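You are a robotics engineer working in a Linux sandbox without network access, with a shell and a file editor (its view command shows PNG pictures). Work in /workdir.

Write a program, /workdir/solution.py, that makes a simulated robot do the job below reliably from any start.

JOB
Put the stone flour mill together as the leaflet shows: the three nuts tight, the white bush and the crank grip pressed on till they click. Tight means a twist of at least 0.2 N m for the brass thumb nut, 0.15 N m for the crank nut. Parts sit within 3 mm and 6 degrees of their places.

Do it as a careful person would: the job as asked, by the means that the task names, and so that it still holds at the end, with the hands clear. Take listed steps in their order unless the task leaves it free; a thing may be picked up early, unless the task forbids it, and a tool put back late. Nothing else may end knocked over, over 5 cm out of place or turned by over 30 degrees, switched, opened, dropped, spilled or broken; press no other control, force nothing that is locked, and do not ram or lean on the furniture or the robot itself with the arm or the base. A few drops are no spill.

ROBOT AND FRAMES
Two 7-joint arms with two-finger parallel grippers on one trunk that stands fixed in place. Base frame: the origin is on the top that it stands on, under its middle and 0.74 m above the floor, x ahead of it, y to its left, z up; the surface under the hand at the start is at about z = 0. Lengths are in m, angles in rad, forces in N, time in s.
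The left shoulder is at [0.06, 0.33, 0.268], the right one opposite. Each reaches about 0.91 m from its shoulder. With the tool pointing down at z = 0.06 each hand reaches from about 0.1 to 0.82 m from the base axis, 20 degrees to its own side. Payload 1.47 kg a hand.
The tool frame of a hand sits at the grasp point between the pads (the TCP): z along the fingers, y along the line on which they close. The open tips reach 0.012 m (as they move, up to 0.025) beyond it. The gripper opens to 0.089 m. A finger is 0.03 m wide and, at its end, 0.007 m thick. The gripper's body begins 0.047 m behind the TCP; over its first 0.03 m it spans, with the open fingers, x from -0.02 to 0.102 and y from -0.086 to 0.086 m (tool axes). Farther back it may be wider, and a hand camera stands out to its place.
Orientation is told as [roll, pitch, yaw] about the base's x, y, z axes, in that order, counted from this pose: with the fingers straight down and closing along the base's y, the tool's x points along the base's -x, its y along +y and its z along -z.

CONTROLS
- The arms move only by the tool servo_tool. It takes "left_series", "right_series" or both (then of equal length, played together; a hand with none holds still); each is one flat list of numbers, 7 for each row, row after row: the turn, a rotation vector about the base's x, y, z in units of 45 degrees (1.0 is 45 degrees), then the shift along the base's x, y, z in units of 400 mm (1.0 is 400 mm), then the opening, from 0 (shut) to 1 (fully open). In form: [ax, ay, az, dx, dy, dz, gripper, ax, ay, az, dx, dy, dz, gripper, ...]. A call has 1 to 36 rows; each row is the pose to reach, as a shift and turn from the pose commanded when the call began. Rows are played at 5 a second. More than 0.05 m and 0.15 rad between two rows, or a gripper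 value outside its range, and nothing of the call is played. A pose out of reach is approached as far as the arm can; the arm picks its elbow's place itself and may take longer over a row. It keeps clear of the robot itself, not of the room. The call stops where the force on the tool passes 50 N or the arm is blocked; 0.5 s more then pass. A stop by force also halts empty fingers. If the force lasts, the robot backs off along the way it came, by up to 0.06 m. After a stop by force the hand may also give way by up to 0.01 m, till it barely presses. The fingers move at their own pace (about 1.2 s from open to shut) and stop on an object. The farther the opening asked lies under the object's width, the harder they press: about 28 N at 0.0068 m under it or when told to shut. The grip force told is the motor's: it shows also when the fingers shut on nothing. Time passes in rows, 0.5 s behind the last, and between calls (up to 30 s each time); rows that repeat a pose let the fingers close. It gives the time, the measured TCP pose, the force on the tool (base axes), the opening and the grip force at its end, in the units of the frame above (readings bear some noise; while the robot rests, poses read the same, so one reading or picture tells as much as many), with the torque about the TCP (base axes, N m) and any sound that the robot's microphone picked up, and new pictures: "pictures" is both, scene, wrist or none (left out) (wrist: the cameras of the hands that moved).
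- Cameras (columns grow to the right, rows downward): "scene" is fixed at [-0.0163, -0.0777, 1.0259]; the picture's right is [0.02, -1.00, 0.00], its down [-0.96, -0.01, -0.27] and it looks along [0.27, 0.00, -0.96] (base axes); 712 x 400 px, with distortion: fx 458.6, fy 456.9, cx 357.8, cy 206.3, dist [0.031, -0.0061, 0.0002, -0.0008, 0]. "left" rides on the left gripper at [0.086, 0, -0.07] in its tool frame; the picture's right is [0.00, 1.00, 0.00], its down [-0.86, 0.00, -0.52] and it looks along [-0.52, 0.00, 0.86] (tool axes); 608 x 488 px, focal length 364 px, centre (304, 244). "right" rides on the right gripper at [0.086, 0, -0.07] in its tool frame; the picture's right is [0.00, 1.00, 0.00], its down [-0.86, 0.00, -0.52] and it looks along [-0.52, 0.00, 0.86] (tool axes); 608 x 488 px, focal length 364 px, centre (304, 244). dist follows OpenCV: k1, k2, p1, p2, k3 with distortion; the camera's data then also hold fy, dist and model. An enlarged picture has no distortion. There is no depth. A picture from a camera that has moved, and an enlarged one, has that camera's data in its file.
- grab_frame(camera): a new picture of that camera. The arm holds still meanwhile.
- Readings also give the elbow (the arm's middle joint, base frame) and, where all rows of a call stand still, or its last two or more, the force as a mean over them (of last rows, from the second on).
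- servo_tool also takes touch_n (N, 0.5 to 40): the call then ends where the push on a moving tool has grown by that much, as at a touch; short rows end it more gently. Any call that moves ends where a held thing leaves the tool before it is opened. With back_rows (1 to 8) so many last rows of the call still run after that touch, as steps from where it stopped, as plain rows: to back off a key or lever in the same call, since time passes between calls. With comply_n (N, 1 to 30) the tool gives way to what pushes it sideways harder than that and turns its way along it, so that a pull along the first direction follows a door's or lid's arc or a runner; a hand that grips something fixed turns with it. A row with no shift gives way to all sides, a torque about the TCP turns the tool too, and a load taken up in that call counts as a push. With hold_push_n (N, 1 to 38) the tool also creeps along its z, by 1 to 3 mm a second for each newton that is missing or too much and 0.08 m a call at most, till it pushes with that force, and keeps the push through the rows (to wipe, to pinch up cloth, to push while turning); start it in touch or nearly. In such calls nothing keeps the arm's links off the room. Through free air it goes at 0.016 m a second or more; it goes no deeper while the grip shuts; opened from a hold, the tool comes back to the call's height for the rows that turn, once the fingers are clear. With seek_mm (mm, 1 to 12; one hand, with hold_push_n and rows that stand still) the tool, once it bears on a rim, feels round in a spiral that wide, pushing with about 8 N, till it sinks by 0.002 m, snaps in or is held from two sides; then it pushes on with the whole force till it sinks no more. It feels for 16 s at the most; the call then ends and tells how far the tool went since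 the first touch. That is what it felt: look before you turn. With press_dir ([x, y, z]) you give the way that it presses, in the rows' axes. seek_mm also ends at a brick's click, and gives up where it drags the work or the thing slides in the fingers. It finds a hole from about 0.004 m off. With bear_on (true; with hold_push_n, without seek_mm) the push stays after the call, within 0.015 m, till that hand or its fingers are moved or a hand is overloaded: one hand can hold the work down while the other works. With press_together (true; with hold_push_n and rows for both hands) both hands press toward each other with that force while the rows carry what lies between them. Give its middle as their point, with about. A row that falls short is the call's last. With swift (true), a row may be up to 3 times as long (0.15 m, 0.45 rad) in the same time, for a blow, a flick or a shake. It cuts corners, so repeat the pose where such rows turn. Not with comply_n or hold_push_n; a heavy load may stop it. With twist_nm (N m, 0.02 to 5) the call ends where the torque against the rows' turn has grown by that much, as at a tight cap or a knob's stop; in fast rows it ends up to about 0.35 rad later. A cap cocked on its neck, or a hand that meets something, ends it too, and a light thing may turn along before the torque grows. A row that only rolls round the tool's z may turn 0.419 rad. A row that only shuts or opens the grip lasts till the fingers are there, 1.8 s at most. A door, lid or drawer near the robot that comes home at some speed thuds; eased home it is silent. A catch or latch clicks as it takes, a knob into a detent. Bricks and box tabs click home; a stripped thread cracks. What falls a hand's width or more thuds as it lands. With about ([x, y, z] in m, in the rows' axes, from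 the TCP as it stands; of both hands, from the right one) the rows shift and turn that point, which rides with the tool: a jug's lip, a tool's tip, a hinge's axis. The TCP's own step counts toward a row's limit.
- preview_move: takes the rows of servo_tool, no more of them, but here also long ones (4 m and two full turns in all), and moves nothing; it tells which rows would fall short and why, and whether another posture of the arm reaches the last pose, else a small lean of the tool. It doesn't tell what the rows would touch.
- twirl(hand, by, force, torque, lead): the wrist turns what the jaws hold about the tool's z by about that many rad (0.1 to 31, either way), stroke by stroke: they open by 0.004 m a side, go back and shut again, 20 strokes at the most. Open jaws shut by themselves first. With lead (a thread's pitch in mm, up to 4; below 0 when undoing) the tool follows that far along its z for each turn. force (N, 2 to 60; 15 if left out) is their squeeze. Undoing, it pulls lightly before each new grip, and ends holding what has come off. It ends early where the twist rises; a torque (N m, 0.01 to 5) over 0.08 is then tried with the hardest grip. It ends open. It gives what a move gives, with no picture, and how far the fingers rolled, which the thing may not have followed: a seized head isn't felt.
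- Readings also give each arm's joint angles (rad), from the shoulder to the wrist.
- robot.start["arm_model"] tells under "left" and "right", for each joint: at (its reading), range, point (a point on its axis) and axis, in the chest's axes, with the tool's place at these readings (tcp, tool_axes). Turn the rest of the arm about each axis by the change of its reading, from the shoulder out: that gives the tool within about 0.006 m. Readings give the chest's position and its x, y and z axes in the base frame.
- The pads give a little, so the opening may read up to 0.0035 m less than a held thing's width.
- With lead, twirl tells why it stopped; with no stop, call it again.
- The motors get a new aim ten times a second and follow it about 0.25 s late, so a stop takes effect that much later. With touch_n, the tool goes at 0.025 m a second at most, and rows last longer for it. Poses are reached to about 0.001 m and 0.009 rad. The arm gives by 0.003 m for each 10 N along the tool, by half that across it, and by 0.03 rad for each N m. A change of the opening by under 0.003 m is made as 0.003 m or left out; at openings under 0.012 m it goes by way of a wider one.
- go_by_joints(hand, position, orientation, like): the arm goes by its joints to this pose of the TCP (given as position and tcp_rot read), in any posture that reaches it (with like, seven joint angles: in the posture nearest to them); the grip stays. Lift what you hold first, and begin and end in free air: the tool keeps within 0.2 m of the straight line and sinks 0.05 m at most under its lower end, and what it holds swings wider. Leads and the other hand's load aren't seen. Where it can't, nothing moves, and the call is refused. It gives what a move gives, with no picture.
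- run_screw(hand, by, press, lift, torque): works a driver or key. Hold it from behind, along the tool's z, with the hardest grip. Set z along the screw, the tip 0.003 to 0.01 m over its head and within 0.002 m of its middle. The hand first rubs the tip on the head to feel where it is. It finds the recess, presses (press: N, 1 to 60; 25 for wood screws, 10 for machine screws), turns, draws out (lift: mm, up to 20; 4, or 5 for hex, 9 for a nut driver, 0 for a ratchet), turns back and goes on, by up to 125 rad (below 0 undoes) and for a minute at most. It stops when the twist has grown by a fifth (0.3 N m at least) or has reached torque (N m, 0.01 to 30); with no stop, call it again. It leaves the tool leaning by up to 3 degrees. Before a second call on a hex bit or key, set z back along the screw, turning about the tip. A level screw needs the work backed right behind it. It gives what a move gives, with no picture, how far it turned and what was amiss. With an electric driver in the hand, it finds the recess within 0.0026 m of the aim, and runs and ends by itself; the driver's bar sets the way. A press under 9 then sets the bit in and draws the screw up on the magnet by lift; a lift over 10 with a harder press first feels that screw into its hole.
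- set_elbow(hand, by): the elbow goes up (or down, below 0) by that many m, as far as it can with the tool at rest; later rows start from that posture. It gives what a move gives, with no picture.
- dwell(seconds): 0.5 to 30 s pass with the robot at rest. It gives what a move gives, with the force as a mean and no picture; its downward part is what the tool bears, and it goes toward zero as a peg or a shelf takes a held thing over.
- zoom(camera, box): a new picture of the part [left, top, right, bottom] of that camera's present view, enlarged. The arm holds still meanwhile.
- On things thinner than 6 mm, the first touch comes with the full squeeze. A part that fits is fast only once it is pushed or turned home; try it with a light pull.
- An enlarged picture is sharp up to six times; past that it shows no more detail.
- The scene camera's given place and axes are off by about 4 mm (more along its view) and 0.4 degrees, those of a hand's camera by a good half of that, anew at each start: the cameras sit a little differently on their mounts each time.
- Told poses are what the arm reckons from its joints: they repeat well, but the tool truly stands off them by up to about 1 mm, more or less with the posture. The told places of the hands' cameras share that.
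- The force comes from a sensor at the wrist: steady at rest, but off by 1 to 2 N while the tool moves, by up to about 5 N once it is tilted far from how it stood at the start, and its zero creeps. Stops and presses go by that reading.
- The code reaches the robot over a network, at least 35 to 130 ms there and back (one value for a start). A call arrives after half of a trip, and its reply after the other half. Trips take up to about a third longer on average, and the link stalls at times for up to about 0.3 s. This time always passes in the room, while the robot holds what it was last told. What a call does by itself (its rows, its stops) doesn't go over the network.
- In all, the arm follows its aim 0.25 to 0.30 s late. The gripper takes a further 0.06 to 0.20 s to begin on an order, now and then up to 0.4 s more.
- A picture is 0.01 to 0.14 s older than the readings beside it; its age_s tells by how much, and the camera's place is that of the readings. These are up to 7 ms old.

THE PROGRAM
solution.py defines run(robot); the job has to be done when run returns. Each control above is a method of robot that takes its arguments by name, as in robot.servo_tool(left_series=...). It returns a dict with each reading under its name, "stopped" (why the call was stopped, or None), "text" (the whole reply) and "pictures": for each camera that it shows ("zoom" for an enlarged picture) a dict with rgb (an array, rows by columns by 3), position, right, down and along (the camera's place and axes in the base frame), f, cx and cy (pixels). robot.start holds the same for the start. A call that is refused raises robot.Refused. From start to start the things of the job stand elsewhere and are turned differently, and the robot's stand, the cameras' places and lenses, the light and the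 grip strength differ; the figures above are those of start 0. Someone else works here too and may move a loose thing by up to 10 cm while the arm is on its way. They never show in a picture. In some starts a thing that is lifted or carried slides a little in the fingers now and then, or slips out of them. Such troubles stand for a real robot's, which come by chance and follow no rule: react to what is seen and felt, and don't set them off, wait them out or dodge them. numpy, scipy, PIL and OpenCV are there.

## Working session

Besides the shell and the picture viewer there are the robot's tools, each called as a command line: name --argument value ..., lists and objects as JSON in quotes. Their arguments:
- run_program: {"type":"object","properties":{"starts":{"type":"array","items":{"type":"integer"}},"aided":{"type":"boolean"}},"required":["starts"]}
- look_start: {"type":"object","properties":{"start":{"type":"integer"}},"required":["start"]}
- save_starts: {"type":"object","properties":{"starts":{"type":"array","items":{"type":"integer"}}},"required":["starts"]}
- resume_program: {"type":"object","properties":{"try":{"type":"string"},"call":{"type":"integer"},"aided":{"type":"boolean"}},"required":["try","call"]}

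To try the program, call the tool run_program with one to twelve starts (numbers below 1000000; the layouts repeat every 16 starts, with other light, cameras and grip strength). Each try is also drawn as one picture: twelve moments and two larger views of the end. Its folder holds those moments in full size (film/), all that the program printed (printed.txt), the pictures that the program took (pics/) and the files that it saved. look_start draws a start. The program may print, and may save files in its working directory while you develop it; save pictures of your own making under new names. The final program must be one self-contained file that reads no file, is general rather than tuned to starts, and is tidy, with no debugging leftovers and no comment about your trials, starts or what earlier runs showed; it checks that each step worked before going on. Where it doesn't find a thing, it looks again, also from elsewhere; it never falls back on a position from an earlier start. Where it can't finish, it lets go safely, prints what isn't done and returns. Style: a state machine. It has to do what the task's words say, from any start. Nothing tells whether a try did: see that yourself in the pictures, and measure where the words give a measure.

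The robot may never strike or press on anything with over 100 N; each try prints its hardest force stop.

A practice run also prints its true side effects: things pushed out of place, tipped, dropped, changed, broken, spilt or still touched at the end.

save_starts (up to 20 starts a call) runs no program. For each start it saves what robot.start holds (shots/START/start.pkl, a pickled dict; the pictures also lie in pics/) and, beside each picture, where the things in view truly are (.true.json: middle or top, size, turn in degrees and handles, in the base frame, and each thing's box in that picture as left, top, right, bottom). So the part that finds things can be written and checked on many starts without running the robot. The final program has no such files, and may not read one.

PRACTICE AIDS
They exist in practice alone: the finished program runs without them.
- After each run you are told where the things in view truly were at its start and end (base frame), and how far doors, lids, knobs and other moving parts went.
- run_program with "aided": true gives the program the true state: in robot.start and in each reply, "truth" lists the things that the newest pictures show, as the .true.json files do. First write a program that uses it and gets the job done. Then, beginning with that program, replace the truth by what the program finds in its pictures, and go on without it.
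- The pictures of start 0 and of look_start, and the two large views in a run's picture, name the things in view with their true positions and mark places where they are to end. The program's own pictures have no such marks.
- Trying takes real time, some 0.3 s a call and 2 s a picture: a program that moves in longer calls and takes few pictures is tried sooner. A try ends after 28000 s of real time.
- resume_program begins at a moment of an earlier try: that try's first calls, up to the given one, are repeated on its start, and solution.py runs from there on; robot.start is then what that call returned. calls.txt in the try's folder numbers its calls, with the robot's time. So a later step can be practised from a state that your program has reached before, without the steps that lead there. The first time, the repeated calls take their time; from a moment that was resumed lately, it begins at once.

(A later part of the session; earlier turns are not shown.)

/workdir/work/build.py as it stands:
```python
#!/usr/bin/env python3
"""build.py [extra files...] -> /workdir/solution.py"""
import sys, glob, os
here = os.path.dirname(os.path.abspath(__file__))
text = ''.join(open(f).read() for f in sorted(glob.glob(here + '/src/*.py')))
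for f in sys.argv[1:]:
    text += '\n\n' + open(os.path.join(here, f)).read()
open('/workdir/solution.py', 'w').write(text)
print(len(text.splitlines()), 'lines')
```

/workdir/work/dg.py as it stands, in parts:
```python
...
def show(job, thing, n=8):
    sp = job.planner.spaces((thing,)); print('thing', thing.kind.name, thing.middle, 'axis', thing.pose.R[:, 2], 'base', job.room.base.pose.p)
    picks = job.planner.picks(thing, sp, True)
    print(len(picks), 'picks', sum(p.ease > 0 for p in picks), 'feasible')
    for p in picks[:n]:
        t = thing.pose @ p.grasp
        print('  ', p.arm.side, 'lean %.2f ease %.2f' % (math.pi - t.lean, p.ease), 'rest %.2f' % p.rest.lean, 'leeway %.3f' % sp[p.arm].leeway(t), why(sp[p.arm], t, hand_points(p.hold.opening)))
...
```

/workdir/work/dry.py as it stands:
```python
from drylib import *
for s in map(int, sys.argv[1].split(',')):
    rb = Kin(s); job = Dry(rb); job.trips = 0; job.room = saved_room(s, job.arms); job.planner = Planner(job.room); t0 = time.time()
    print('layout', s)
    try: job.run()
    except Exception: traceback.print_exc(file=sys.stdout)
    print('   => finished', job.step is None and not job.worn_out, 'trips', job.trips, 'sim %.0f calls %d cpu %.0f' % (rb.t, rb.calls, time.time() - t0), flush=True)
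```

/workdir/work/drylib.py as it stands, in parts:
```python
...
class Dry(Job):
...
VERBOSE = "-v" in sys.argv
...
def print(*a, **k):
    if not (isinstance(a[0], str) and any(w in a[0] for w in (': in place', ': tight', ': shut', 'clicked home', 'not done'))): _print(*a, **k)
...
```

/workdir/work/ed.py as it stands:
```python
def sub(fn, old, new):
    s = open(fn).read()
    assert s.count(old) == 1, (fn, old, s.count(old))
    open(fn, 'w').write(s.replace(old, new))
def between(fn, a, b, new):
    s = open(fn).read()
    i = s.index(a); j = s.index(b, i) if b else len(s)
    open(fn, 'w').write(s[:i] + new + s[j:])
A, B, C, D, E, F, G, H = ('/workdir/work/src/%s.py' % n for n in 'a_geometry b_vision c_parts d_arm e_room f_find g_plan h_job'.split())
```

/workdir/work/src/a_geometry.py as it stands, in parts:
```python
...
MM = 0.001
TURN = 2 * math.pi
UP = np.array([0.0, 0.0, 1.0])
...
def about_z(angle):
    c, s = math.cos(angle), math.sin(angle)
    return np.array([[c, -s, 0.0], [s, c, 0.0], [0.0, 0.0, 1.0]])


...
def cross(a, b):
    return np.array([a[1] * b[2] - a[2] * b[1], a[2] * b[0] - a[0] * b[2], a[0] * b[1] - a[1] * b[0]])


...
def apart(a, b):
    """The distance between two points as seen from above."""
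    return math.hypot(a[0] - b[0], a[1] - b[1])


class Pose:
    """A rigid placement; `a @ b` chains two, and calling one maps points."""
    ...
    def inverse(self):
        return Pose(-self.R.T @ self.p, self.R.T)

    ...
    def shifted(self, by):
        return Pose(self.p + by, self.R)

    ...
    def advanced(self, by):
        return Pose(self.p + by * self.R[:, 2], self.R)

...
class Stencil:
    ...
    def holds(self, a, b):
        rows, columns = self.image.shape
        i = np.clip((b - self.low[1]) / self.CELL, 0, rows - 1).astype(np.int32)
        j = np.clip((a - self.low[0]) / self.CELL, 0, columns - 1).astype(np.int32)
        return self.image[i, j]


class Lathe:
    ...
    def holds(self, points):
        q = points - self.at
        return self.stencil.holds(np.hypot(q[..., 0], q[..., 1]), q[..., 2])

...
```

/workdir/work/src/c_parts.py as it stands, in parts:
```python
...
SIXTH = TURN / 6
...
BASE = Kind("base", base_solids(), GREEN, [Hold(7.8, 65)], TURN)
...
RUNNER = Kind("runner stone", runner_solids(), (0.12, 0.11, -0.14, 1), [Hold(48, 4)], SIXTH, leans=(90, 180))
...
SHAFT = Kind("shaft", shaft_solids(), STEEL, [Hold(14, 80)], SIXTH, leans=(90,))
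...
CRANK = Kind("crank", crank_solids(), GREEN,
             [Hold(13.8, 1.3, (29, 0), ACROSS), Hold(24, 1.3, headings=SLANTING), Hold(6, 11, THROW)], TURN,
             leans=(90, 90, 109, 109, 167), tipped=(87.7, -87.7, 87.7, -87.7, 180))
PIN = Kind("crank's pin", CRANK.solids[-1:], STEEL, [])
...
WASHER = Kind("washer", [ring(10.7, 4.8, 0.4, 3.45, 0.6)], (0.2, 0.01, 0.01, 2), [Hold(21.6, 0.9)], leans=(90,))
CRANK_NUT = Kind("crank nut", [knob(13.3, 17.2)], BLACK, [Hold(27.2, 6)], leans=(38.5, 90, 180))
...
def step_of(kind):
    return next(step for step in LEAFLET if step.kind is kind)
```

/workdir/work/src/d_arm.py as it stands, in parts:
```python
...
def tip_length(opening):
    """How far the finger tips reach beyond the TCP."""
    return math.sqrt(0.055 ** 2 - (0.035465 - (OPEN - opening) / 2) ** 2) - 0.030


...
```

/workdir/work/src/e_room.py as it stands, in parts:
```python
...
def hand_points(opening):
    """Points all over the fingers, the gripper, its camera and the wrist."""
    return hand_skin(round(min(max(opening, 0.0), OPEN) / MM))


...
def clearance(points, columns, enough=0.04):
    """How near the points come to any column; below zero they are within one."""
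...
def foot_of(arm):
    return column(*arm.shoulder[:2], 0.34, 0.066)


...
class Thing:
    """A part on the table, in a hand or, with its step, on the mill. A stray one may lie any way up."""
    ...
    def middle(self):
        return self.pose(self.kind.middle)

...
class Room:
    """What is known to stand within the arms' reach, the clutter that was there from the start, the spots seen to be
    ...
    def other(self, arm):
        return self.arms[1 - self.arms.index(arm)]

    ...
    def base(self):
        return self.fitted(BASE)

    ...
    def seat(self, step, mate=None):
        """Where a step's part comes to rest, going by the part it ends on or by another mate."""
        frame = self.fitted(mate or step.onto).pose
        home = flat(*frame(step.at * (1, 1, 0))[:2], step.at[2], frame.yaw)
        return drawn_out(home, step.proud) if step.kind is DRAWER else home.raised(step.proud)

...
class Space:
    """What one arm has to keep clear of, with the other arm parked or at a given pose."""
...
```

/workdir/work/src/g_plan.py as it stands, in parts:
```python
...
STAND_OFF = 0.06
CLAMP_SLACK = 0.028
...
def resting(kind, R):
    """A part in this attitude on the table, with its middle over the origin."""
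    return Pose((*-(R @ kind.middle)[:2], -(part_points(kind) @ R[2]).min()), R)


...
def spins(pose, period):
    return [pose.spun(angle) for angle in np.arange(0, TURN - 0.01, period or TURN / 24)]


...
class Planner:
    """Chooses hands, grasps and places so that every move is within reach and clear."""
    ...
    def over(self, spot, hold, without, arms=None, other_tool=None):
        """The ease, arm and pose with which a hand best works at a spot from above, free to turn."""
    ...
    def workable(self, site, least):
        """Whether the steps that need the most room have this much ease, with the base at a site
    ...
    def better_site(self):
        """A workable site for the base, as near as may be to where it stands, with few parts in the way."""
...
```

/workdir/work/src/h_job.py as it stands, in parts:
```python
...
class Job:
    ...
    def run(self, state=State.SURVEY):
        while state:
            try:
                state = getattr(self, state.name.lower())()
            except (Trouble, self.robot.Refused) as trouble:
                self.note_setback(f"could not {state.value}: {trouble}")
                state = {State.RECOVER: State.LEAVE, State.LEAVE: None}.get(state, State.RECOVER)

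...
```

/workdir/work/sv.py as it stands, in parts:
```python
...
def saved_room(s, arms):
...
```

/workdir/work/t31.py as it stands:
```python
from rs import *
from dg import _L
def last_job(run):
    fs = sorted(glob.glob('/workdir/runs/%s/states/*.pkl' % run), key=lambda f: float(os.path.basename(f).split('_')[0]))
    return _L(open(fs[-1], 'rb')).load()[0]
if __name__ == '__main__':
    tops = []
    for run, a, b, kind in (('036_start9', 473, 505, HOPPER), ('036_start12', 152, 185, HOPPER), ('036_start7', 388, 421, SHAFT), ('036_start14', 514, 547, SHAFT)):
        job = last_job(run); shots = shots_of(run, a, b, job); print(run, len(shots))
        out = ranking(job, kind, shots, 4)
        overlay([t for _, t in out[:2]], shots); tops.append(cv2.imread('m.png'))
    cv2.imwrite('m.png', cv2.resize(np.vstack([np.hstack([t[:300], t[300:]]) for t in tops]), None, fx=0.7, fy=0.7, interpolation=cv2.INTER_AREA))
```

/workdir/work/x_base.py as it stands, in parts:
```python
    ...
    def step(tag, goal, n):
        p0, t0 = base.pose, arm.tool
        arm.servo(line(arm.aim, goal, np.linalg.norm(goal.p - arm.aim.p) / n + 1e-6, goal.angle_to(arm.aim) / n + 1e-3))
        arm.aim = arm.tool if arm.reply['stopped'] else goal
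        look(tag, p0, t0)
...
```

```bash
cd /workdir/work; cat > t90.py <<'EOF'
from drylib import *
for s in range(16):
    rb = Kin(s); job = Dry(rb); room = saved_room(s, job.arms)
    g = [clearance(t.outline, [c for o in room.things if o is not t for c in o.columns], 0.2) for t in room.things]
    f = [clearance(t.outline, room.fixed + [foot_of(a) for a in job.arms], 0.2) for t in room.things if t.kind is not SHAFT]
    P = np.array([t.middle[:2] for t in room.things])
    print(s, 'base', room.base.pose.p[:2].round(2), '%4.0f' % math.degrees(room.base.pose.yaw), 'gaps', (np.sort(g)[[0, 4, 9]] / MM).round(), 'fixed', (np.sort(f)[:3] / MM).round(), 'x', P[:, 0].min().round(2), P[:, 0].max().round(2), 'y', P[:, 1].min().round(2), P[:, 1].max().round(2), 'holder', room.holders[0].pose.p[:2].round(2), 'r', np.hypot(*P.T).min().round(2), np.hypot(*P.T).max().round(2))
EOF
python3 t90.py
```

```text
0 base [0.31 0.02]    6 gaps [33. 41. 48.] fixed [23. 29. 32.] x 0.08 0.66 y -0.32 0.27 holder [0.38 0.13] r 0.12 0.66
1 base [0.36 0.02]  -87 gaps [34. 44. 55.] fixed [-10.  23.  29.] x 0.05 0.58 y -0.24 0.42 holder [0.45 0.07] r 0.12 0.62
2 base [0.32 0.06]  -20 gaps [26. 31. 41.] fixed [12. 29. 34.] x 0.12 0.59 y -0.35 0.43 holder [0.47 0.11] r 0.12 0.61
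3 base [ 0.35 -0.08]  114 gaps [24. 34. 42.] fixed [22. 35. 52.] x 0.12 0.55 y -0.4 0.28 holder [ 0.48 -0.04] r 0.14 0.57
4 base [0.35 0.03]  -91 gaps [24. 34. 48.] fixed [26. 53. 60.] x 0.13 0.6 y -0.41 0.36 holder [0.49 0.08] r 0.14 0.61
5 base [0.22 0.07] -171 gaps [26. 32. 37.] fixed [20. 21. 31.] x 0.07 0.52 y -0.41 0.38 holder [ 0.42 -0.01] r 0.11 0.53
6 base [ 0.58 -0.13]    9 gaps [28. 49. 65.] fixed [ 9. 26. 30.] x 0.07 0.58 y -0.65 0.13 holder [ 0.47 -0.23] r 0.17 0.7
7 base [ 0.35 -0.07]  -97 gaps [19. 42. 47.] fixed [19. 21. 22.] x 0.08 0.56 y -0.43 0.35 holder [ 0.45 -0.07] r 0.12 0.6
8 base [0.37 0.17]  -89 gaps [22. 33. 42.] fixed [ 7. 26. 35.] x 0.12 0.5 y -0.19 0.46 holder [0.5  0.22] r 0.12 0.64
9 base [0.28 0.12]  -85 gaps [28. 34. 46.] fixed [27. 30. 46.] x 0.09 0.61 y -0.21 0.42 holder [0.5  0.14] r 0.13 0.68
10 base [0.34 0.04]  153 gaps [24. 36. 42.] fixed [42. 43. 46.] x 0.13 0.66 y -0.32 0.31 holder [0.5 0.1] r 0.13 0.71
11 base [ 0.08 -0.16] -153 gaps [30. 40. 47.] fixed [22. 34. 36.] x 0.08 0.62 y -0.29 0.41 holder [0.47 0.02] r 0.18 0.71
12 base [ 0.32 -0.07]  -96 gaps [26. 32. 50.] fixed [13. 38. 45.] x 0.14 0.67 y -0.47 0.3 holder [ 0.47 -0.01] r 0.17 0.68
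13 base [0.3 0.1]  -87 gaps [27. 31. 44.] fixed [27. 28. 29.] x 0.04 0.52 y -0.23 0.46 holder [0.42 0.15] r 0.11 0.61
14 base [ 0.35 -0.09]  -96 gaps [27. 41. 47.] fixed [27. 28. 33.] x 0.07 0.59 y -0.46 0.3 holder [ 0.46 -0.01] r 0.11 0.61
15 base [ 0.2 -0. ]  178 gaps [37. 43. 49.] fixed [41. 47. 47.] x 0.1 0.61 y -0.33 0.39 holder [ 0.4  -0.05] r 0.19 0.64
```

```bash
cd /workdir/work; cat > dry5.py <<'EOF'
"""New layouts: the parts of a layout scattered anew. dry5.py first last [-v]"""
from drylib import *
import io, contextlib
def scatter(seed, job):
    rng = np.random.default_rng(seed); room = saved_room(seed % 16, job.arms)
    homes = [t.middle * (1, 1, 0) for t in room.things]; base = room.base
    placed = [t for t in room.things if t.kind is SHAFT]; fixed = room.fixed + [foot_of(a) for a in job.arms]
    for t in [base] + sorted((t for t in room.loose if t.kind is not SHAFT), key=lambda t: -apart(t.kind.low, t.kind.high)):
        own = t is base and rng.random() < 0.75; home = t.middle * (1, 1, 0)
        for n in range(5000):
            at = (home if own else homes[rng.integers(len(homes))]) + rng.normal(size=3) * (0.05, 0.05, 0)
            t.pose = resting(t.kind, about_z(rng.uniform(0, TURN))).shifted(at); o = t.outline
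            if 0.11 < np.hypot(*at[:2]) < 0.7 and at[0] > 0.06 and np.linalg.norm(room.floor - at, axis=1).min() < 0.03 and clearance(o, fixed) > 0.02 and clearance(o, [c for p in placed for c in p.columns]) > 0.024: break
        placed.append(t)
    return room
if __name__ == '__main__':
  for seed in range(int(sys.argv[1]), int(sys.argv[2])):
    rb = Kin(seed % 16); job = Dry(rb); job.trips = 0; job.room = scatter(seed, job); job.planner = Planner(job.room); t0 = time.time(); b = job.room.base.pose
    out = io.StringIO()
    with contextlib.redirect_stdout(out):
        try: job.run()
        except Exception: traceback.print_exc(file=sys.stdout)
    ok = job.step is None and not job.worn_out
    print(seed, 'OK ' if ok else 'FAIL %s' % (job.step and job.step.kind.name), 'base', b.p[:2].round(2), round(math.degrees(b.yaw)), '->', job.room.base.pose.p[:2].round(2), 'trips', job.trips, 'setbacks', sum(job.setbacks.values()), 'cpu %.0f' % (time.time() - t0), flush=True)
    if not ok or VERBOSE: print('\n'.join(l[:170] for l in out.getvalue().splitlines()[-(200 if VERBOSE else 5):]), flush=True)
EOF
export OMP_NUM_THREADS=1 OPENBLAS_NUM_THREADS=1
(timeout 560 python3 dry5.py 0 24 > d5a.txt 2>&1 &) ; timeout 560 python3 dry5.py 24 48 > d5b.txt 2>&1; sleep 5; cat d5a.txt d5b.txt
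```

```text
0 OK  base [ 0.25 -0.01] -51 -> [ 0.25 -0.01] trips 21 setbacks 3 cpu 14
1 OK  base [ 0.34 -0.01] -90 -> [ 0.34 -0.01] trips 22 setbacks 0 cpu 14
2 OK  base [0.3  0.04] -144 -> [0.3  0.04] trips 22 setbacks 3 cpu 14
3 OK  base [ 0.22 -0.06] 34 -> [ 0.22 -0.06] trips 23 setbacks 3 cpu 17
4 FAIL cork pad base [ 0.31 -0.38] 136 -> [ 0.31 -0.33] trips 48 setbacks 0 cpu 200
   cork pad: base right from [ 0.31 -0.32] to (array([ 0.31, -0.33]), 136) ease 1.18 w 8 lean 0.00 cpu 4
   cork pad: base right from [ 0.31 -0.33] to (array([ 0.31, -0.33]), 136) ease 1.18 w 8 lean 0.00 cpu 4
   cork pad: base right from [ 0.31 -0.32] to (array([ 0.31, -0.33]), 136) ease 1.18 w 8 lean 0.00 cpu 4
   cork pad: base right from [ 0.31 -0.33] to (array([ 0.31, -0.33]), 136) ease 1.18 w 8 lean 0.00 cpu 4
   cork pad: base right from [ 0.31 -0.32] to (array([ 0.31, -0.33]), 136) ease 1.18 w 8 lean 0.00 cpu 4
5 OK  base [ 0.18 -0.2 ] 138 -> [ 0.23 -0.18] trips 24 setbacks 3 cpu 22
6 OK  base [ 0.61 -0.12] -62 -> [ 0.59 -0.09] trips 25 setbacks 3 cpu 24
7 OK  base [ 0.3  -0.07] -73 -> [ 0.3  -0.07] trips 25 setbacks 0 cpu 19
8 OK  base [0.3 0.1] -47 -> [0.3 0.1] trips 24 setbacks 3 cpu 19
9 FAIL crank nut base [0.5  0.33] 157 -> [0.54 0.29] trips 25 setbacks 10 cpu 32
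crank nut: could not turn a nut tight: no hand gets at the crank
crank nut: could not turn a nut tight: no hand gets at the crank
crank nut: could not turn a nut tight: no hand gets at the crank
crank nut: could not turn a nut tight: no hand gets at the crank
crank nut: could not turn a nut tight: no hand gets at the crank
10 OK  base [0.25 0.19] 49 -> [0.25 0.19] trips 22 setbacks 3 cpu 15
11 OK  base [ 0.15 -0.1 ] 53 -> [ 0.15 -0.1 ] trips 22 setbacks 0 cpu 15
12 OK  base [ 0.26 -0.1 ] -37 -> [ 0.32 -0.1 ] trips 23 setbacks 3 cpu 19
13 OK  base [0.35 0.43] -5 -> [0.35 0.43] trips 23 setbacks 0 cpu 17
24 OK  base [0.38 0.11] -157 -> [0.38 0.11] trips 24 setbacks 0 cpu 14
25 OK  base [0.28 0.1 ] 1 -> [0.28 0.1 ] trips 23 setbacks 0 cpu 19
26 OK  base [0.19 0.1 ] -67 -> [0.27 0.1 ] trips 27 setbacks 3 cpu 18
27 OK  base [ 0.08 -0.14] -89 -> [ 0.26 -0.07] trips 30 setbacks 3 cpu 19
28 OK  base [ 0.21 -0.11] -13 -> [ 0.24 -0.03] trips 22 setbacks 3 cpu 14
29 OK  base [0.3  0.09] 47 -> [0.3  0.09] trips 23 setbacks 3 cpu 15
30 OK  base [ 0.39 -0.14] -78 -> [ 0.39 -0.14] trips 24 setbacks 3 cpu 21
31 OK  base [0.36 0.21] 14 -> [0.36 0.21] trips 21 setbacks 3 cpu 18
32 FAIL washer base [0.22 0.1 ] -61 -> [0.31 0.01] trips 22 setbacks 99 cpu 25
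   pillar: pillar right from [0.25 0.25] to SEAT ease 0.35 w 18 lean 0.00 cpu 0
   pillar: pillar left from [0.13 0.2 ] to (array([0.1 , 0.07]), -30) ease 0.92 w 18 lean 0.40 cpu 1
   brass nut: brass nut right from [ 0.17 -0.32] to (array([ 0.2 , -0.17]), -120) ease 0.84 w 25 lean 0.60 cpu 1
   washer: base right from [0.26 0.1 ] to (array([0.31, 0.01]), -61) ease 1.00 w 0 lean 0.80 cpu 9
   RESURVEY
33 OK  base [0.29 0.04] -71 -> [0.29 0.04] trips 22 setbacks 3 cpu 15
34 OK  base [0.26 0.19] 174 -> [0.26 0.19] trips 24 setbacks 3 cpu 18
35 OK  base [ 0.35 -0.16] -34 -> [ 0.35 -0.16] trips 26 setbacks 0 cpu 26
36 OK  base [0.34 0.02] -114 -> [0.34 0.02] trips 24 setbacks 3 cpu 18
37 OK  base [0.2  0.01] 115 -> [0.2  0.01] trips 22 setbacks 3 cpu 16
38 OK  base [ 0.59 -0.12] -59 -> [ 0.59 -0.06] trips 23 setbacks 3 cpu 20
39 OK  base [0.28 0.03] -157 -> [0.28 0.03] trips 23 setbacks 3 cpu 16
40 OK  base [0.31 0.13] -111 -> [0.31 0.13] trips 25 setbacks 3 cpu 21
41 OK  base [0.4  0.44] 126 -> [0.38 0.39] trips 25 setbacks 3 cpu 22
42 OK  base [0.25 0.06] -9 -> [0.25 0.06] trips 21 setbacks 3 cpu 14
43 OK  base [ 0.13 -0.16] 151 -> [ 0.16 -0.13] trips 23 setbacks 3 cpu 17
44 OK  base [ 0.33 -0.05] 58 -> [ 0.33 -0.05] trips 24 setbacks 3 cpu 19
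45 OK  base [0.27 0.1 ] -176 -> [0.27 0.1 ] trips 26 setbacks 3 cpu 18
46 OK  base [ 0.29 -0.34] 31 -> [ 0.33 -0.24] trips 25 setbacks 3 cpu 57
47 OK  base [ 0.2 -0.1] -12 -> [ 0.28 -0.1 ] trips 25 setbacks 3 cpu 20
```

```bash
cd /workdir/work; export OMP_NUM_THREADS=1 OPENBLAS_NUM_THREADS=1; tail -n +20 d5a.txt; grep -n "def haul" -A22 src/d_arm.py; cat > t91.py <<'EOF'
from dry5 import *
seed = 4
rb = Kin(seed % 16); job = Dry(rb); job.trips = 0; job.room = room = scatter(seed, job); job.planner = P = Planner(job.room)
b = room.base.pose
print(b.p, [P.workable(b, x) for x in (0, .25, .4, .5, .7)])
site = P.better_site(); print(site.p, [P.workable(site, x) for x in (0, .25, .4, .5, .7)])
for dy in np.arange(-0.012, 0.013, 0.003): print(dy, [P.workable(site.shifted((0, dy, 0)), x) for x in (0, .25, .4, .5, .7)])
EOF
python3 t91.py; python3 dry5.py 9 10 -v | cut -c1-200
```

```text
crank nut: could not turn a nut tight: no hand gets at the crank
10 OK  base [0.25 0.19] 49 -> [0.25 0.19] trips 22 setbacks 3 cpu 15
11 OK  base [ 0.15 -0.1 ] 53 -> [ 0.15 -0.1 ] trips 22 setbacks 0 cpu 15
12 OK  base [ 0.26 -0.1 ] -37 -> [ 0.32 -0.1 ] trips 23 setbacks 3 cpu 19
13 OK  base [0.35 0.43] -5 -> [0.35 0.43] trips 23 setbacks 0 cpu 17
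14 OK  base [ 0.33 -0.46] -163 -> [ 0.4  -0.43] trips 28 setbacks 3 cpu 57
258:    def haul(self, shift):
259-        """Drags a heavy thing over the table with part of its weight taken off, and then eases off."""
260-        start, end = self.aim, self.aim.raised(3 * MM).shifted(shift + 5 * MM * unit(shift))
261-        self.servo(path(start, [(start.raised(3 * MM), MM), (end, 4 * MM)]))
262-        self.aim = self.tool if self.reply["stopped"] else end
263-        self.move(Pose((*self.tool.p[:2], start.p[2]), start.R), 3 * MM)
264-
265-    # -- the camera
266-
267-    def view_of(self, picture, tool=None):
268-        tool = tool or self.tool
269-        return View(picture, tool @ self.mount, [(fingers(self.width), tool)])
270-
271-    def shots(self, pictures):
272-        """Shots from wide pictures, each with the tool's pose and the robot's links.
273-        The first ones also tell how the camera sits and how it shows the table."""
274-        if self.grey is None:
275-            self.mount = camera_mount([picture for picture, _, _ in pictures])
276-            self.grey = table_grey([self.view_of(picture) for picture, _, _ in pictures])
277-        return [Shot(self.view_of(picture, tool), self.grey, links) for picture, tool, links in pictures]
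278-
279-    def picture(self):
280-        return self.robot.grab_frame(camera=self.side)["pictures"][self.side]
[ 0.305 -0.378  0.   ] [False, False, False, False, False]
[ 0.305 -0.328  0.   ] [True, True, True, True, True]
-0.012 [False, False, False, False, False]
-0.009000000000000001 [False, False, False, False, False]
-0.006000000000000002 [False, False, False, False, False]
-0.0030000000000000027 [True, True, True, True, True]
-3.469446951953614e-18 [True, True, True, True, True]
0.0029999999999999957 [True, True, True, True, True]
0.005999999999999995 [False, False, False, False, False]
0.008999999999999994 [False, False, False, False, False]
0.011999999999999993 [False, False, False, False, False]
9 FAIL crank nut base [0.5  0.33] 157 -> [0.54 0.29] trips 25 setbacks 10 cpu 33
   cork pad: base left from [0.5  0.33] to (array([0.54, 0.29]), 157) ease 1.24 w 8 lean 0.00 cpu 17
   pillar: pillar left from [0.17 0.42] to (array([0.3 , 0.44]), 90) ease 1.17 w 18 lean 0.40 cpu 1
   casing: casing left from [ 0.49 -0.23] to (array([ 0.47, -0.15]), -120) ease 1.15 w 60 lean 0.40 cpu 2
   brass nut: brass nut left from [0.22 0.2 ] to (array([0.34, 0.2 ]), 120) ease 1.15 w 25 lean 0.20 cpu 1
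   bush: bush left from [ 0.5  -0.07] to (array([0.49, 0.01]), -30) ease 1.14 w 27 lean 0.40 cpu 1
   crank: crank left from [0.43 0.24] to (array([0.44, 0.22]), -150) ease 1.19 w 6 lean 0.00 cpu 1
   crank nut: crank nut left from [0.12 0.21] to (array([0.38, 0.26]), 120) ease 1.17 w 27 lean 0.60 cpu 1
crank nut: could not turn a nut tight: no hand gets at the crank
crank nut: could not turn a nut tight: no hand gets at the crank
crank nut: could not turn a nut tight: no hand gets at the crank
crank nut: could not turn a nut tight: no hand gets at the crank
crank nut: could not turn a nut tight: no hand gets at the crank
crank nut: could not turn a nut tight: no hand gets at the crank
crank nut: could not turn a nut tight: no hand gets at the crank
crank nut: could not turn a nut tight: no hand gets at the crank
crank nut: could not turn a nut tight: no hand gets at the crank
crank nut: could not turn a nut tight: no hand gets at the crank
```

```bash
cd /workdir/work; export OMP_NUM_THREADS=1 OPENBLAS_NUM_THREADS=1; cat > t92.py <<'EOF'
from dry5 import *
def table(room, site):
    trial = Room(room.arms); trial.clutter = room.fixed; trial.things = [Thing(BASE, site)]; self = Planner(trial)
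    for crank in spins(trial.seat(step_of(CRANK), BASE), SIXTH):
        width = CRANK.height; without = ()
        centre, points, choices = crank((*PIN.middle[:2], width / 2)), hand_points(width + CLAMP_SLACK), []
        for arm in self.room.arms:
            space = Space(self.room, arm, without)
            for slant, side in itertools.product(np.radians(range(-90, 91, 15)), (UP, -UP)):
                way = -about_z(crank.yaw + slant)[:, 0]
                tool = Pose(centre, np.column_stack([cross(side, way), side, way])).advanced(0.011 - tip_length(width))
                ease = min(space.ease(tool, points, 0.0), space.ease(tool.advanced(-STAND_OFF), points))
                choices.append((ease - 0.05 * abs(slant), arm, tool, None))
        choices.sort(key=lambda choice: -choice[0])
        hold = CRANK_NUT.holds[0]; spot = np.append(crank.p[:2], step_of(CRANK_NUT).at[2]) + hold.spot
        t0 = time.process_time(); few = [c for c in choices if c[0] > 0]
        print('  yaw %4.0f' % math.degrees(crank.yaw), ' '.join('%s%.1f/%.1f' % (a.side[0], e, self.over(spot, hold, without, [trial.other(a)], t)[0]) for e, a, t, _ in few), 'cpu/each %.3f' % ((time.process_time() - t0) / max(1, len(few))))
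for seed, sites in ((4, [(0.305, -0.328), (0.305, -0.32)]), (9, [(0.535, 0.295), (0.54, 0.29)])):
    rb = Kin(seed % 16); job = Dry(rb); job.room = room = scatter(seed, job)
    for x, y in sites:
        print(seed, x, y); table(room, Pose((x, y, 0), room.base.pose.R))
EOF
python3 t92.py | cut -c1-260
```

```text
4 0.305 -0.328
  yaw  136 r1.2/-1.0 r1.1/-1.0 r1.1/-1.0 r1.1/-1.0 r1.1/-1.0 r1.1/-1.0 r1.1/-1.0 r1.1/-1.0 l1.1/1.1 l0.9/1.1 l0.9/1.1 l0.9/1.1 r0.8/-1.0 l0.8/1.1 r0.8/-1.0 l0.6/1.1 r0.3/-1.0 r0.3/-1.0 l0.3/1.1 l0.3/1.1 cpu/each 0.002
  yaw -164 r1.1/-1.0 r0.7/-1.0 cpu/each 0.002
  yaw -104  cpu/each 0.000
  yaw  -44  cpu/each 0.000
  yaw   16 r1.2/-1.0 r1.1/-1.0 r1.1/-1.0 r1.1/-1.0 r1.1/-1.0 r1.1/-1.0 l1.1/1.1 l0.9/1.1 l0.7/1.1 l0.7/1.1 cpu/each 0.002
  yaw   76 r1.2/-1.0 r1.2/-1.0 r1.2/-1.0 r1.2/-1.0 l1.2/1.1 r1.2/-1.0 l1.2/1.1 r1.2/-1.0 r1.2/-1.0 r1.2/-1.0 r1.1/-1.0 l1.1/1.1 r1.1/-1.0 r1.1/-1.0 r1.0/-1.0 l0.9/1.1 l0.6/1.1 l0.6/1.1 r0.5/-1.0 r0.5/-1.0 l0.5/1.1 cpu/each 0.002
4 0.305 -0.32
  yaw  136 r1.2/-0.9 r1.2/-0.9 r1.1/-0.9 r1.1/-0.9 r1.1/-0.9 r1.1/-0.9 r1.1/-0.9 r1.1/-0.9 l1.1/1.1 r1.1/-0.9 l1.1/1.1 r1.0/-0.9 l1.0/1.1 l1.0/1.1 l0.9/1.1 l0.6/1.1 l0.3/1.1 l0.3/1.1 r0.2/-0.9 r0.2/-0.9 r0.2/-0.9 cpu/each 0.002
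  yaw -164 r1.1/-0.9 r0.6/-0.9 cpu/each 0.002
  yaw -104  cpu/each 0.000
  yaw  -44  cpu/each 0.000
  yaw   16 r1.2/-0.9 r1.1/-0.9 r1.1/-0.9 r1.1/-0.9 r1.1/-0.9 l1.1/1.1 r1.1/-0.9 l0.9/1.1 l0.7/1.1 l0.7/1.1 cpu/each 0.002
  yaw   76 r1.2/-0.9 r1.2/-0.9 r1.2/-0.9 r1.2/-0.9 l1.2/1.1 r1.2/-0.9 l1.2/1.1 r1.2/-0.9 r1.2/-0.9 r1.2/-0.9 r1.1/-0.9 l1.1/1.1 r1.1/-0.9 r0.9/-0.9 l0.9/1.1 r0.9/-0.9 r0.7/-0.9 r0.7/-0.9 l0.6/1.1 l0.6/1.1 l0.4/1.1 cpu/each 0.002
9 0.535 0.295
  yaw  157 l1.1/-3.0 l1.1/-3.0 l1.1/-3.0 l1.1/-3.0 l1.1/-3.0 l1.1/-3.0 l1.1/-3.0 l1.1/-3.0 l1.1/-3.0 l1.1/-3.0 r0.4/1.2 r0.4/1.2 cpu/each 0.002
  yaw -143 l1.2/-3.0 l1.2/-3.0 l1.2/-3.0 l1.2/-3.0 l1.2/-3.0 l1.1/-3.0 l1.1/-3.0 l1.1/-3.0 l1.1/-3.0 l1.1/-3.0 r1.0/1.2 r1.0/1.2 l1.0/-3.0 r0.8/1.2 l0.6/-3.0 r0.6/1.2 l0.5/-3.0 l0.5/-3.0 r0.3/1.2 r0.3/1.2 r0.1/1.2 r0.1/1.2 cpu/each 0.002
  yaw  -83 l1.1/-3.0 l1.1/-3.0 l1.1/-3.0 l1.1/-3.0 r1.0/1.0 l1.0/-3.0 l0.8/-3.0 r0.8/1.0 r0.7/1.2 r0.7/1.2 l0.5/-3.0 l0.5/-3.0 r0.3/1.2 cpu/each 0.002
  yaw  -23  cpu/each 0.000
  yaw   37 l0.5/-3.0 l0.5/-3.0 cpu/each 0.002
  yaw   97 l1.1/-3.0 l1.1/-3.0 l1.0/-3.0 l1.0/-3.0 cpu/each 0.002
9 0.54 0.29
  yaw  157 l1.1/-2.9 l1.1/-2.9 l1.1/-2.9 l1.1/-2.9 l1.1/-2.9 l1.1/-2.9 l1.1/-2.9 l1.1/-2.9 l1.1/-2.9 l1.1/-2.9 r0.4/1.2 r0.4/1.2 cpu/each 0.002
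  yaw -143 l1.2/-2.9 l1.2/-2.9 l1.2/-2.9 l1.2/-2.9 l1.2/-2.9 l1.1/-2.9 l1.1/-2.9 l1.1/-2.9 l1.1/-2.9 l1.0/-2.9 r1.0/1.2 r1.0/1.2 l0.9/-2.9 r0.8/1.2 l0.5/-2.9 l0.5/-2.9 r0.3/1.2 r0.3/1.2 l0.3/-2.9 r0.2/1.2 r0.1/1.2 r0.1/1.2 cpu/each 0.002
  yaw  -83 l1.1/-2.9 l1.1/-2.9 r1.1/0.9 l1.1/-2.9 l1.1/-2.9 l1.0/-2.9 r0.8/1.0 r0.7/1.2 r0.7/1.2 l0.5/-2.9 l0.5/-2.9 l0.4/-2.9 r0.3/1.2 cpu/each 0.002
  yaw  -23  cpu/each 0.000
  yaw   37 l0.9/-2.9 l0.9/-2.9 cpu/each 0.002
  yaw   97 l1.1/-2.9 l1.1/-2.9 l0.9/-2.9 l0.9/-2.9 cpu/each 0.002
```

```bash
cd /workdir/work; export OMP_NUM_THREADS=1 OPENBLAS_NUM_THREADS=1; cat > e59.py <<'EOF'
from ed import *
sub(G, '''        choices.sort(key=lambda choice: -choice[0])
        if nut:
            hold, few = CRANK_NUT.holds[0], choices[:4]
''', '''        if nut:
            hold, few = CRANK_NUT.holds[0], [choice for choice in choices if choice[0] > 0] or choices[:1]
''')
EOF
python3 e59.py; python3 build.py; pkill -f dry5.py; (timeout 560 python3 dry5.py 0 24 > d5a.txt 2>&1 &) ; timeout 400 python3 dry.py 0,1,2,3,4,5,6,7,8,9,10,11,12,13,14,15 | egrep "layout|=>|Error|could not|no way|base|ROUTE" | cut -c1-150; cat d5a.txt
```

```text
2820 lines
layout 0
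   => finished True trips 25 sim 666 calls 394 cpu 18
layout 1
   => finished True trips 28 sim 741 calls 434 cpu 19
layout 2
   => finished True trips 26 sim 714 calls 413 cpu 32
layout 3
   cork pad: base right from [ 0.35 -0.08] to (array([ 0.32, -0.05]), 114) ease 1.24 w 8 lean 0.00 cpu 2
   cork pad: base right from [ 0.31 -0.05] to (array([ 0.3 , -0.03]), 114) ease 1.24 w 8 lean 0.00 cpu 1
   => finished True trips 27 sim 669 calls 400 cpu 21
layout 4
   => finished True trips 26 sim 674 calls 401 cpu 20
layout 5
   cork pad: base right from [0.22 0.07] to (array([0.25, 0.07]), -171) ease 1.24 w 8 lean 0.00 cpu 1
   => finished True trips 27 sim 688 calls 400 cpu 28
layout 6
   cork pad: base right from [ 0.58 -0.13] to (array([ 0.57, -0.1 ]), 9) ease 1.24 w 8 lean 0.00 cpu 2
   => finished True trips 26 sim 674 calls 393 cpu 22
layout 7
   => finished True trips 26 sim 716 calls 417 cpu 19
layout 8
   => finished True trips 26 sim 679 calls 403 cpu 18
layout 9
   => finished True trips 24 sim 681 calls 395 cpu 21
layout 10
   => finished True trips 24 sim 630 calls 379 cpu 19
layout 11
   cork pad: base right from [ 0.08 -0.16] to (array([ 0.13, -0.14]), -153) ease 1.17 w 8 lean 0.40 cpu 0
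   cork pad: base right from [ 0.14 -0.14] to (array([ 0.18, -0.12]), -153) ease 1.18 w 8 lean 0.20 cpu 1
   cork pad: base right from [ 0.19 -0.12] to (array([ 0.23, -0.1 ]), -153) ease 1.18 w 8 lean 0.00 cpu 1
   => finished True trips 27 sim 675 calls 393 cpu 25
layout 12
   => finished True trips 23 sim 594 calls 357 cpu 16
layout 13
   => finished True trips 24 sim 676 calls 400 cpu 23
layout 14
   => finished True trips 24 sim 651 calls 386 cpu 20
layout 15
   => finished True trips 23 sim 610 calls 363 cpu 17
0 OK  base [ 0.25 -0.01] -51 -> [ 0.25 -0.01] trips 21 setbacks 5 cpu 35
1 OK  base [ 0.34 -0.01] -90 -> [ 0.34 -0.01] trips 22 setbacks 0 cpu 15
2 OK  base [0.3  0.04] -144 -> [0.3  0.04] trips 22 setbacks 3 cpu 15
3 OK  base [ 0.22 -0.06] 34 -> [ 0.22 -0.06] trips 23 setbacks 3 cpu 18
4 OK  base [ 0.31 -0.38] 136 -> [ 0.31 -0.38] trips 25 setbacks 3 cpu 23
5 OK  base [ 0.18 -0.2 ] 138 -> [ 0.23 -0.18] trips 24 setbacks 3 cpu 20
6 OK  base [ 0.61 -0.12] -62 -> [ 0.59 -0.09] trips 25 setbacks 3 cpu 24
7 OK  base [ 0.3  -0.07] -73 -> [ 0.3  -0.07] trips 25 setbacks 0 cpu 20
8 OK  base [0.3 0.1] -47 -> [0.3 0.1] trips 24 setbacks 3 cpu 24
9 OK  base [0.5  0.33] 157 -> [0.5  0.33] trips 24 setbacks 3 cpu 16
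10 OK  base [0.25 0.19] 49 -> [0.25 0.19] trips 22 setbacks 3 cpu 16
11 OK  base [ 0.15 -0.1 ] 53 -> [ 0.15 -0.1 ] trips 22 setbacks 0 cpu 16
12 OK  base [ 0.26 -0.1 ] -37 -> [ 0.32 -0.1 ] trips 23 setbacks 3 cpu 20
13 OK  base [0.35 0.43] -5 -> [0.35 0.43] trips 23 setbacks 3 cpu 16
14 OK  base [ 0.33 -0.46] -163 -> [ 0.33 -0.46] trips 24 setbacks 3 cpu 28
15 OK  base [ 0.24 -0.07] -154 -> [ 0.24 -0.07] trips 20 setbacks 1 cpu 26
```

```bash
cd /workdir/work; export OMP_NUM_THREADS=1 OPENBLAS_NUM_THREADS=1; pkill -f dry5.py; tail -n +17 d5a.txt; (timeout 1200 python3 dry5.py 48 100 > d5b.txt 2>&1 &) ; python3 dry5.py 0 1 -v | egrep -v "^        (pick|place)" | cut -c1-200;  python3 dry5.py 15 16 -v | egrep -v "^        (pick|place)" | cut -c1-200; cat > t93.py <<'EOF'
from dg import *
from t31 import last_job
for run, kind in (('043_start157', RUNNER), ('043_start159', RUNNER), ('043_start160', RUNNER), ('043_start156', WASHER), ('043_start158', WASHER)):
    job = last_job(run); print(run)
    for t in job.room.loose:
        if t.kind is kind:
            print('in base', (job.room.base.pose.inverse(t.middle) / MM).round(), 'lean', t.pose.lean, 'foot', t.foot); show(job, t, 3)
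EOF
python3 t93.py 2>&1 | cut -c1-200
```

```text
16 OK  base [0.28 0.03] -15 -> [0.28 0.03] trips 22 setbacks 3 cpu 17
17 OK  base [ 0.24 -0.02] 139 -> [ 0.24 -0.02] trips 20 setbacks 3 cpu 12
0 OK  base [ 0.25 -0.01] -51 -> [ 0.25 -0.01] trips 21 setbacks 5 cpu 36
   pillar: pillar right from [ 0.15 -0.26] to (array([ 0.15, -0.15]), 30) ease 1.15 w 18 lean 0.60 cpu 1
   NO ROUTE right [ 0.25  -0.01   0.267] -> [ 0.15  -0.088  0.188] load None comfort -1.00 clamp_crank
crank nut: could not turn a nut tight: the right hand did not get there
   NO ROUTE right [ 0.25  -0.01   0.267] -> [ 0.15  -0.088  0.188] load None comfort -1.00 clamp_crank
crank nut: could not turn a nut tight: the right hand did not get there
   crank grip: crank grip left from [ 0.65 -0.  ] to (array([ 0.39, -0.01]), 90) ease 0.66 w 25 lean 0.60 cpu 2
15 OK  base [ 0.24 -0.07] -154 -> [ 0.24 -0.07] trips 20 setbacks 1 cpu 25
   drawer: spring right from [0.2 0.1] to (array([0.31, 0.06]), 30) ease 0.76 w 14 lean 0.00 cpu 1
   runner stone: runner stone right from [0.27 0.34] to SEAT ease 0.34 w 48 lean 0.00 cpu 0
   bridge: bridge right from [ 0.43 -0.24] to SEAT ease 0.13 w 59 lean 0.00 cpu 0
   NO ROUTE right [ 0.237 -0.074  0.267] -> [ 0.1   -0.119  0.188] load None comfort -1.00 clamp_crank
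crank nut: could not turn a nut tight: the right hand did not get there
043_start157
in base [-35.  22.  69.] lean 2.3646798744531323 foot 0.04650467015379223
thing runner stone [0.318 0.131 0.069] axis [-0.301 -0.633 -0.713] base [0.297 0.095 0.   ]
36 picks 0 feasible
   left lean 1.05 ease -0.03 rest 1.57 leeway 0.148 hand(pt [-19.   0. -38.] col [0.3 0.1] top 0.08)=-0.64 q7=-0.04
   left lean 0.00 ease -0.20 rest 2.36 leeway 0.348 hand(pt [  5. -28. -47.] col [0.3  0.15] top 0.12)=-0.35 q7=1.75
   left lean 0.00 ease -0.20 rest 2.36 leeway 0.323 hand(pt [ -5.  28. -47.] col [0.3  0.15] top 0.12)=-0.35 q7=2.18
043_start159
in base [-36. -24.  72.] lean 0.7988376926004931 foot 0.04852250930206112
thing runner stone [0.234 0.021 0.072] axis [0.667 0.262 0.698] base [ 0.197 -0.001 -0.   ]
38 picks 0 feasible
   right lean 0.90 ease -0.08 rest 0.00 leeway 0.213 hand(pt [ -0. -32.   9.] col [ 0.25 -0.  ] top 0.12)=-0.25 q7=-0.08
   left lean 0.00 ease -0.19 rest 0.80 leeway 0.212 hand(pt [ -7. -32.   9.] col [ 0.25 -0.  ] top 0.12)=-0.19 q7=1.72
   left lean 0.00 ease -0.19 rest 0.80 leeway 0.212 hand(pt [ 7. 32.  9.] col [ 0.25 -0.  ] top 0.12)=-0.19 q7=2.21
043_start160
in base [-30. -31.  70.] lean 2.3585704250677986 foot 0.04711920866140758
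thing runner stone [ 0.285 -0.014  0.07 ] axis [ 0.384  0.592 -0.709] base [ 0.312  0.021 -0.   ]
36 picks 0 feasible
   right lean 0.00 ease -0.17 rest 2.36 leeway 0.229 hand(pt [ 15. -39. -38.] col [0.26 0.01] top 0.12)=-0.17 q6=3.59
   left lean 0.00 ease -0.17 rest 2.36 leeway 0.181 hand(pt [-15.  39. -38.] col [0.26 0.01] top 0.12)=-0.17 q7=2.75
   left lean 0.00 ease -0.17 rest 2.36 leeway 0.206 hand(pt [ 15. -39. -38.] col [0.26 0.01] top 0.12)=-0.17 q7=1.18
043_start156
in base [-72.  -8.  59.] lean 1.4678751144795819 foot 0.047924004547024314
thing washer [0.325 0.003 0.059] axis [-0.12  -0.987  0.103] base [ 0.324 -0.07   0.   ]
62 picks 0 feasible
   right lean 1.05 ease -0.09 rest 0.00 leeway 0.289 hand(pt [-19.  11. -52.] col [ 0.32 -0.07] top 0.16)=-2.54 q7=-0.11
   left lean 0.90 ease -0.01 rest 0.00 leeway 0.097 hand(pt [-27.   6. -47.] col [ 0.32 -0.07] top 0.11)=-2.49 q7=-0.01
   left lean 1.05 ease -0.01 rest 0.00 leeway 0.094 hand(pt [-19.  11. -52.] col [ 0.32 -0.07] top 0.16)=-2.54 q7=-0.01
043_start158
in base [-71. -18.  55.] lean 1.5879132974182912 foot 0.04451354181060045
thing washer [ 0.34  -0.016  0.055] axis [-0.146 -0.989 -0.017] base [ 0.35  -0.088  0.   ]
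58 picks 0 feasible
   right lean 1.05 ease -0.10 rest 0.00 leeway 0.312 hand(pt [-15.  19. -10.] col [ 0.35 -0.09] top 0.11)=-2.68 q7=-0.12
   right lean 0.40 ease -0.04 rest 1.59 leeway 0.201 hand(pt [ 15. -26.  24.] col [ 0.35 -0.09] top 0.11)=-1.80 q7=-0.05
   right lean 0.60 ease -0.12 rest 1.59 leeway 0.179 hand(pt [ 15. -26.  24.] col [ 0.35 -0.09] top 0.11)=-1.58 q7=-0.12
```

```bash
cd /workdir/work; ls ../runs/043_start161 ../runs/043_start161/film; ls ../runs/043_start161/pics | tail -20; grep -v "^ *\[call" ../runs/043_start161/printed.txt | tail -12; grep -n "LID = " -A6 src/c_parts.py; grep -n "^def guises" -A25 src/f_find.py
```

```text
../runs/043_start161:
calls.txt
film
film.png
fits
log.txt
pics
printed.txt
solution.py
states

../runs/043_start161/film:
00_0s.png
01_49s.png
02_114s.png
03_181s.png
04_256s.png
05_412s.png
06_571s.png
07_828s.png
08_969s.png
09_1201s.png
10_1409s.png
11_1687s.png
933_left.json
933_left.png
935_left.json
935_left.png
938_right.json
938_right.png
940_right.json
940_right.png
942_right.json
942_right.png
944_right.json
944_right.png
947_right.json
947_right.png
949_right.json
949_right.png
951_right.json
951_right.png
953_right.json
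953_right.png
not done: the lid is not fitted
129:LID = Kind("lid", lid_solids(), WOOD, [Hold(59, 7)], leans=(180,))
130-BUSH = Kind("bush", [plug(7.3, 9, 7.5, 13.25, 15.9)], (0.32, 0.02, -0.01, 1), [Hold(26.8, 9)], leans=(60.5, 90, 180))
131-CRANK = Kind("crank", crank_solids(), GREEN,
132-             [Hold(13.8, 1.3, (29, 0), ACROSS), Hold(24, 1.3, headings=SLANTING), Hold(6, 11, THROW)], TURN,
133-             leans=(90, 90, 109, 109, 167), tipped=(87.7, -87.7, 87.7, -87.7, 180))
134-PIN = Kind("crank's pin", CRANK.solids[-1:], STEEL, [])
135-TIP = Kind("shaft's tip", SHAFT.solids[-1:], STEEL, [])
117:def guises(kind, fallen):
118-    """How a part may be met on the table: as it is laid out or, if it may have fallen, any way up."""
119-    ways = kind.attitudes if fallen else {GRIP: kind.attitudes[1:2], SHAFT: []}.get(kind, kind.attitudes[:1])
120-    return [Thing(kind, resting(kind, R)) for R in ways] + [Thing(HOLDER, Pose())] * (kind is SHAFT)
121-
122-
123-def candidates(guise, known, shots, chart):
124-    """The places where an island in the bare table, less the known things, has about the outline of a part;
125-    the likeliest first."""
126-    kind = guise.kind
127-    filled = np.float32(chart.empty(shots, 0.7 * guise.pose(solid_points(kind.body))[:, 2].max()) == 0)
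128-    for thing in known:
129-        for outline in outlines(thing.kind, thing.pose, lambda points: (points[:, :2] - chart.low) / chart.cell):
130-            cv2.fillPoly(filled, [outline], 0.0)
131-            cv2.polylines(filled, [outline], True, 0.0, 3)
132-    half = int((extent(kind.solids)[1] + 0.016) / chart.cell)
133-    poses = [guise.pose.spun(yaw, 0 * UP) for yaw in np.arange(0, guise.period - 0.01, TURN / 24)]
134-    poses = poses if guise.period > SIXTH else [guise.pose]
135-    score, which = np.zeros_like(filled), np.zeros(filled.shape, np.uint8)
136-    for number, pose in enumerate(poses):
137-        shape = np.zeros((2 * half + 1,) * 2, np.uint8)
138-        for outline in outlines(kind, pose, lambda points: points[:, :2] / chart.cell + half):
139-            cv2.fillPoly(shape, [outline], 1)
140-        outside = cv2.distanceTransform(1 - shape, cv2.DIST_L2, 3) * chart.cell
141-        core, rim = outside <= 2.5 * MM, (outside > 6 * MM) & (outside < 14 * MM)
142-        match = cv2.filter2D(filled, -1, (core / core.sum() - rim / rim.sum()).astype(np.float32))
```

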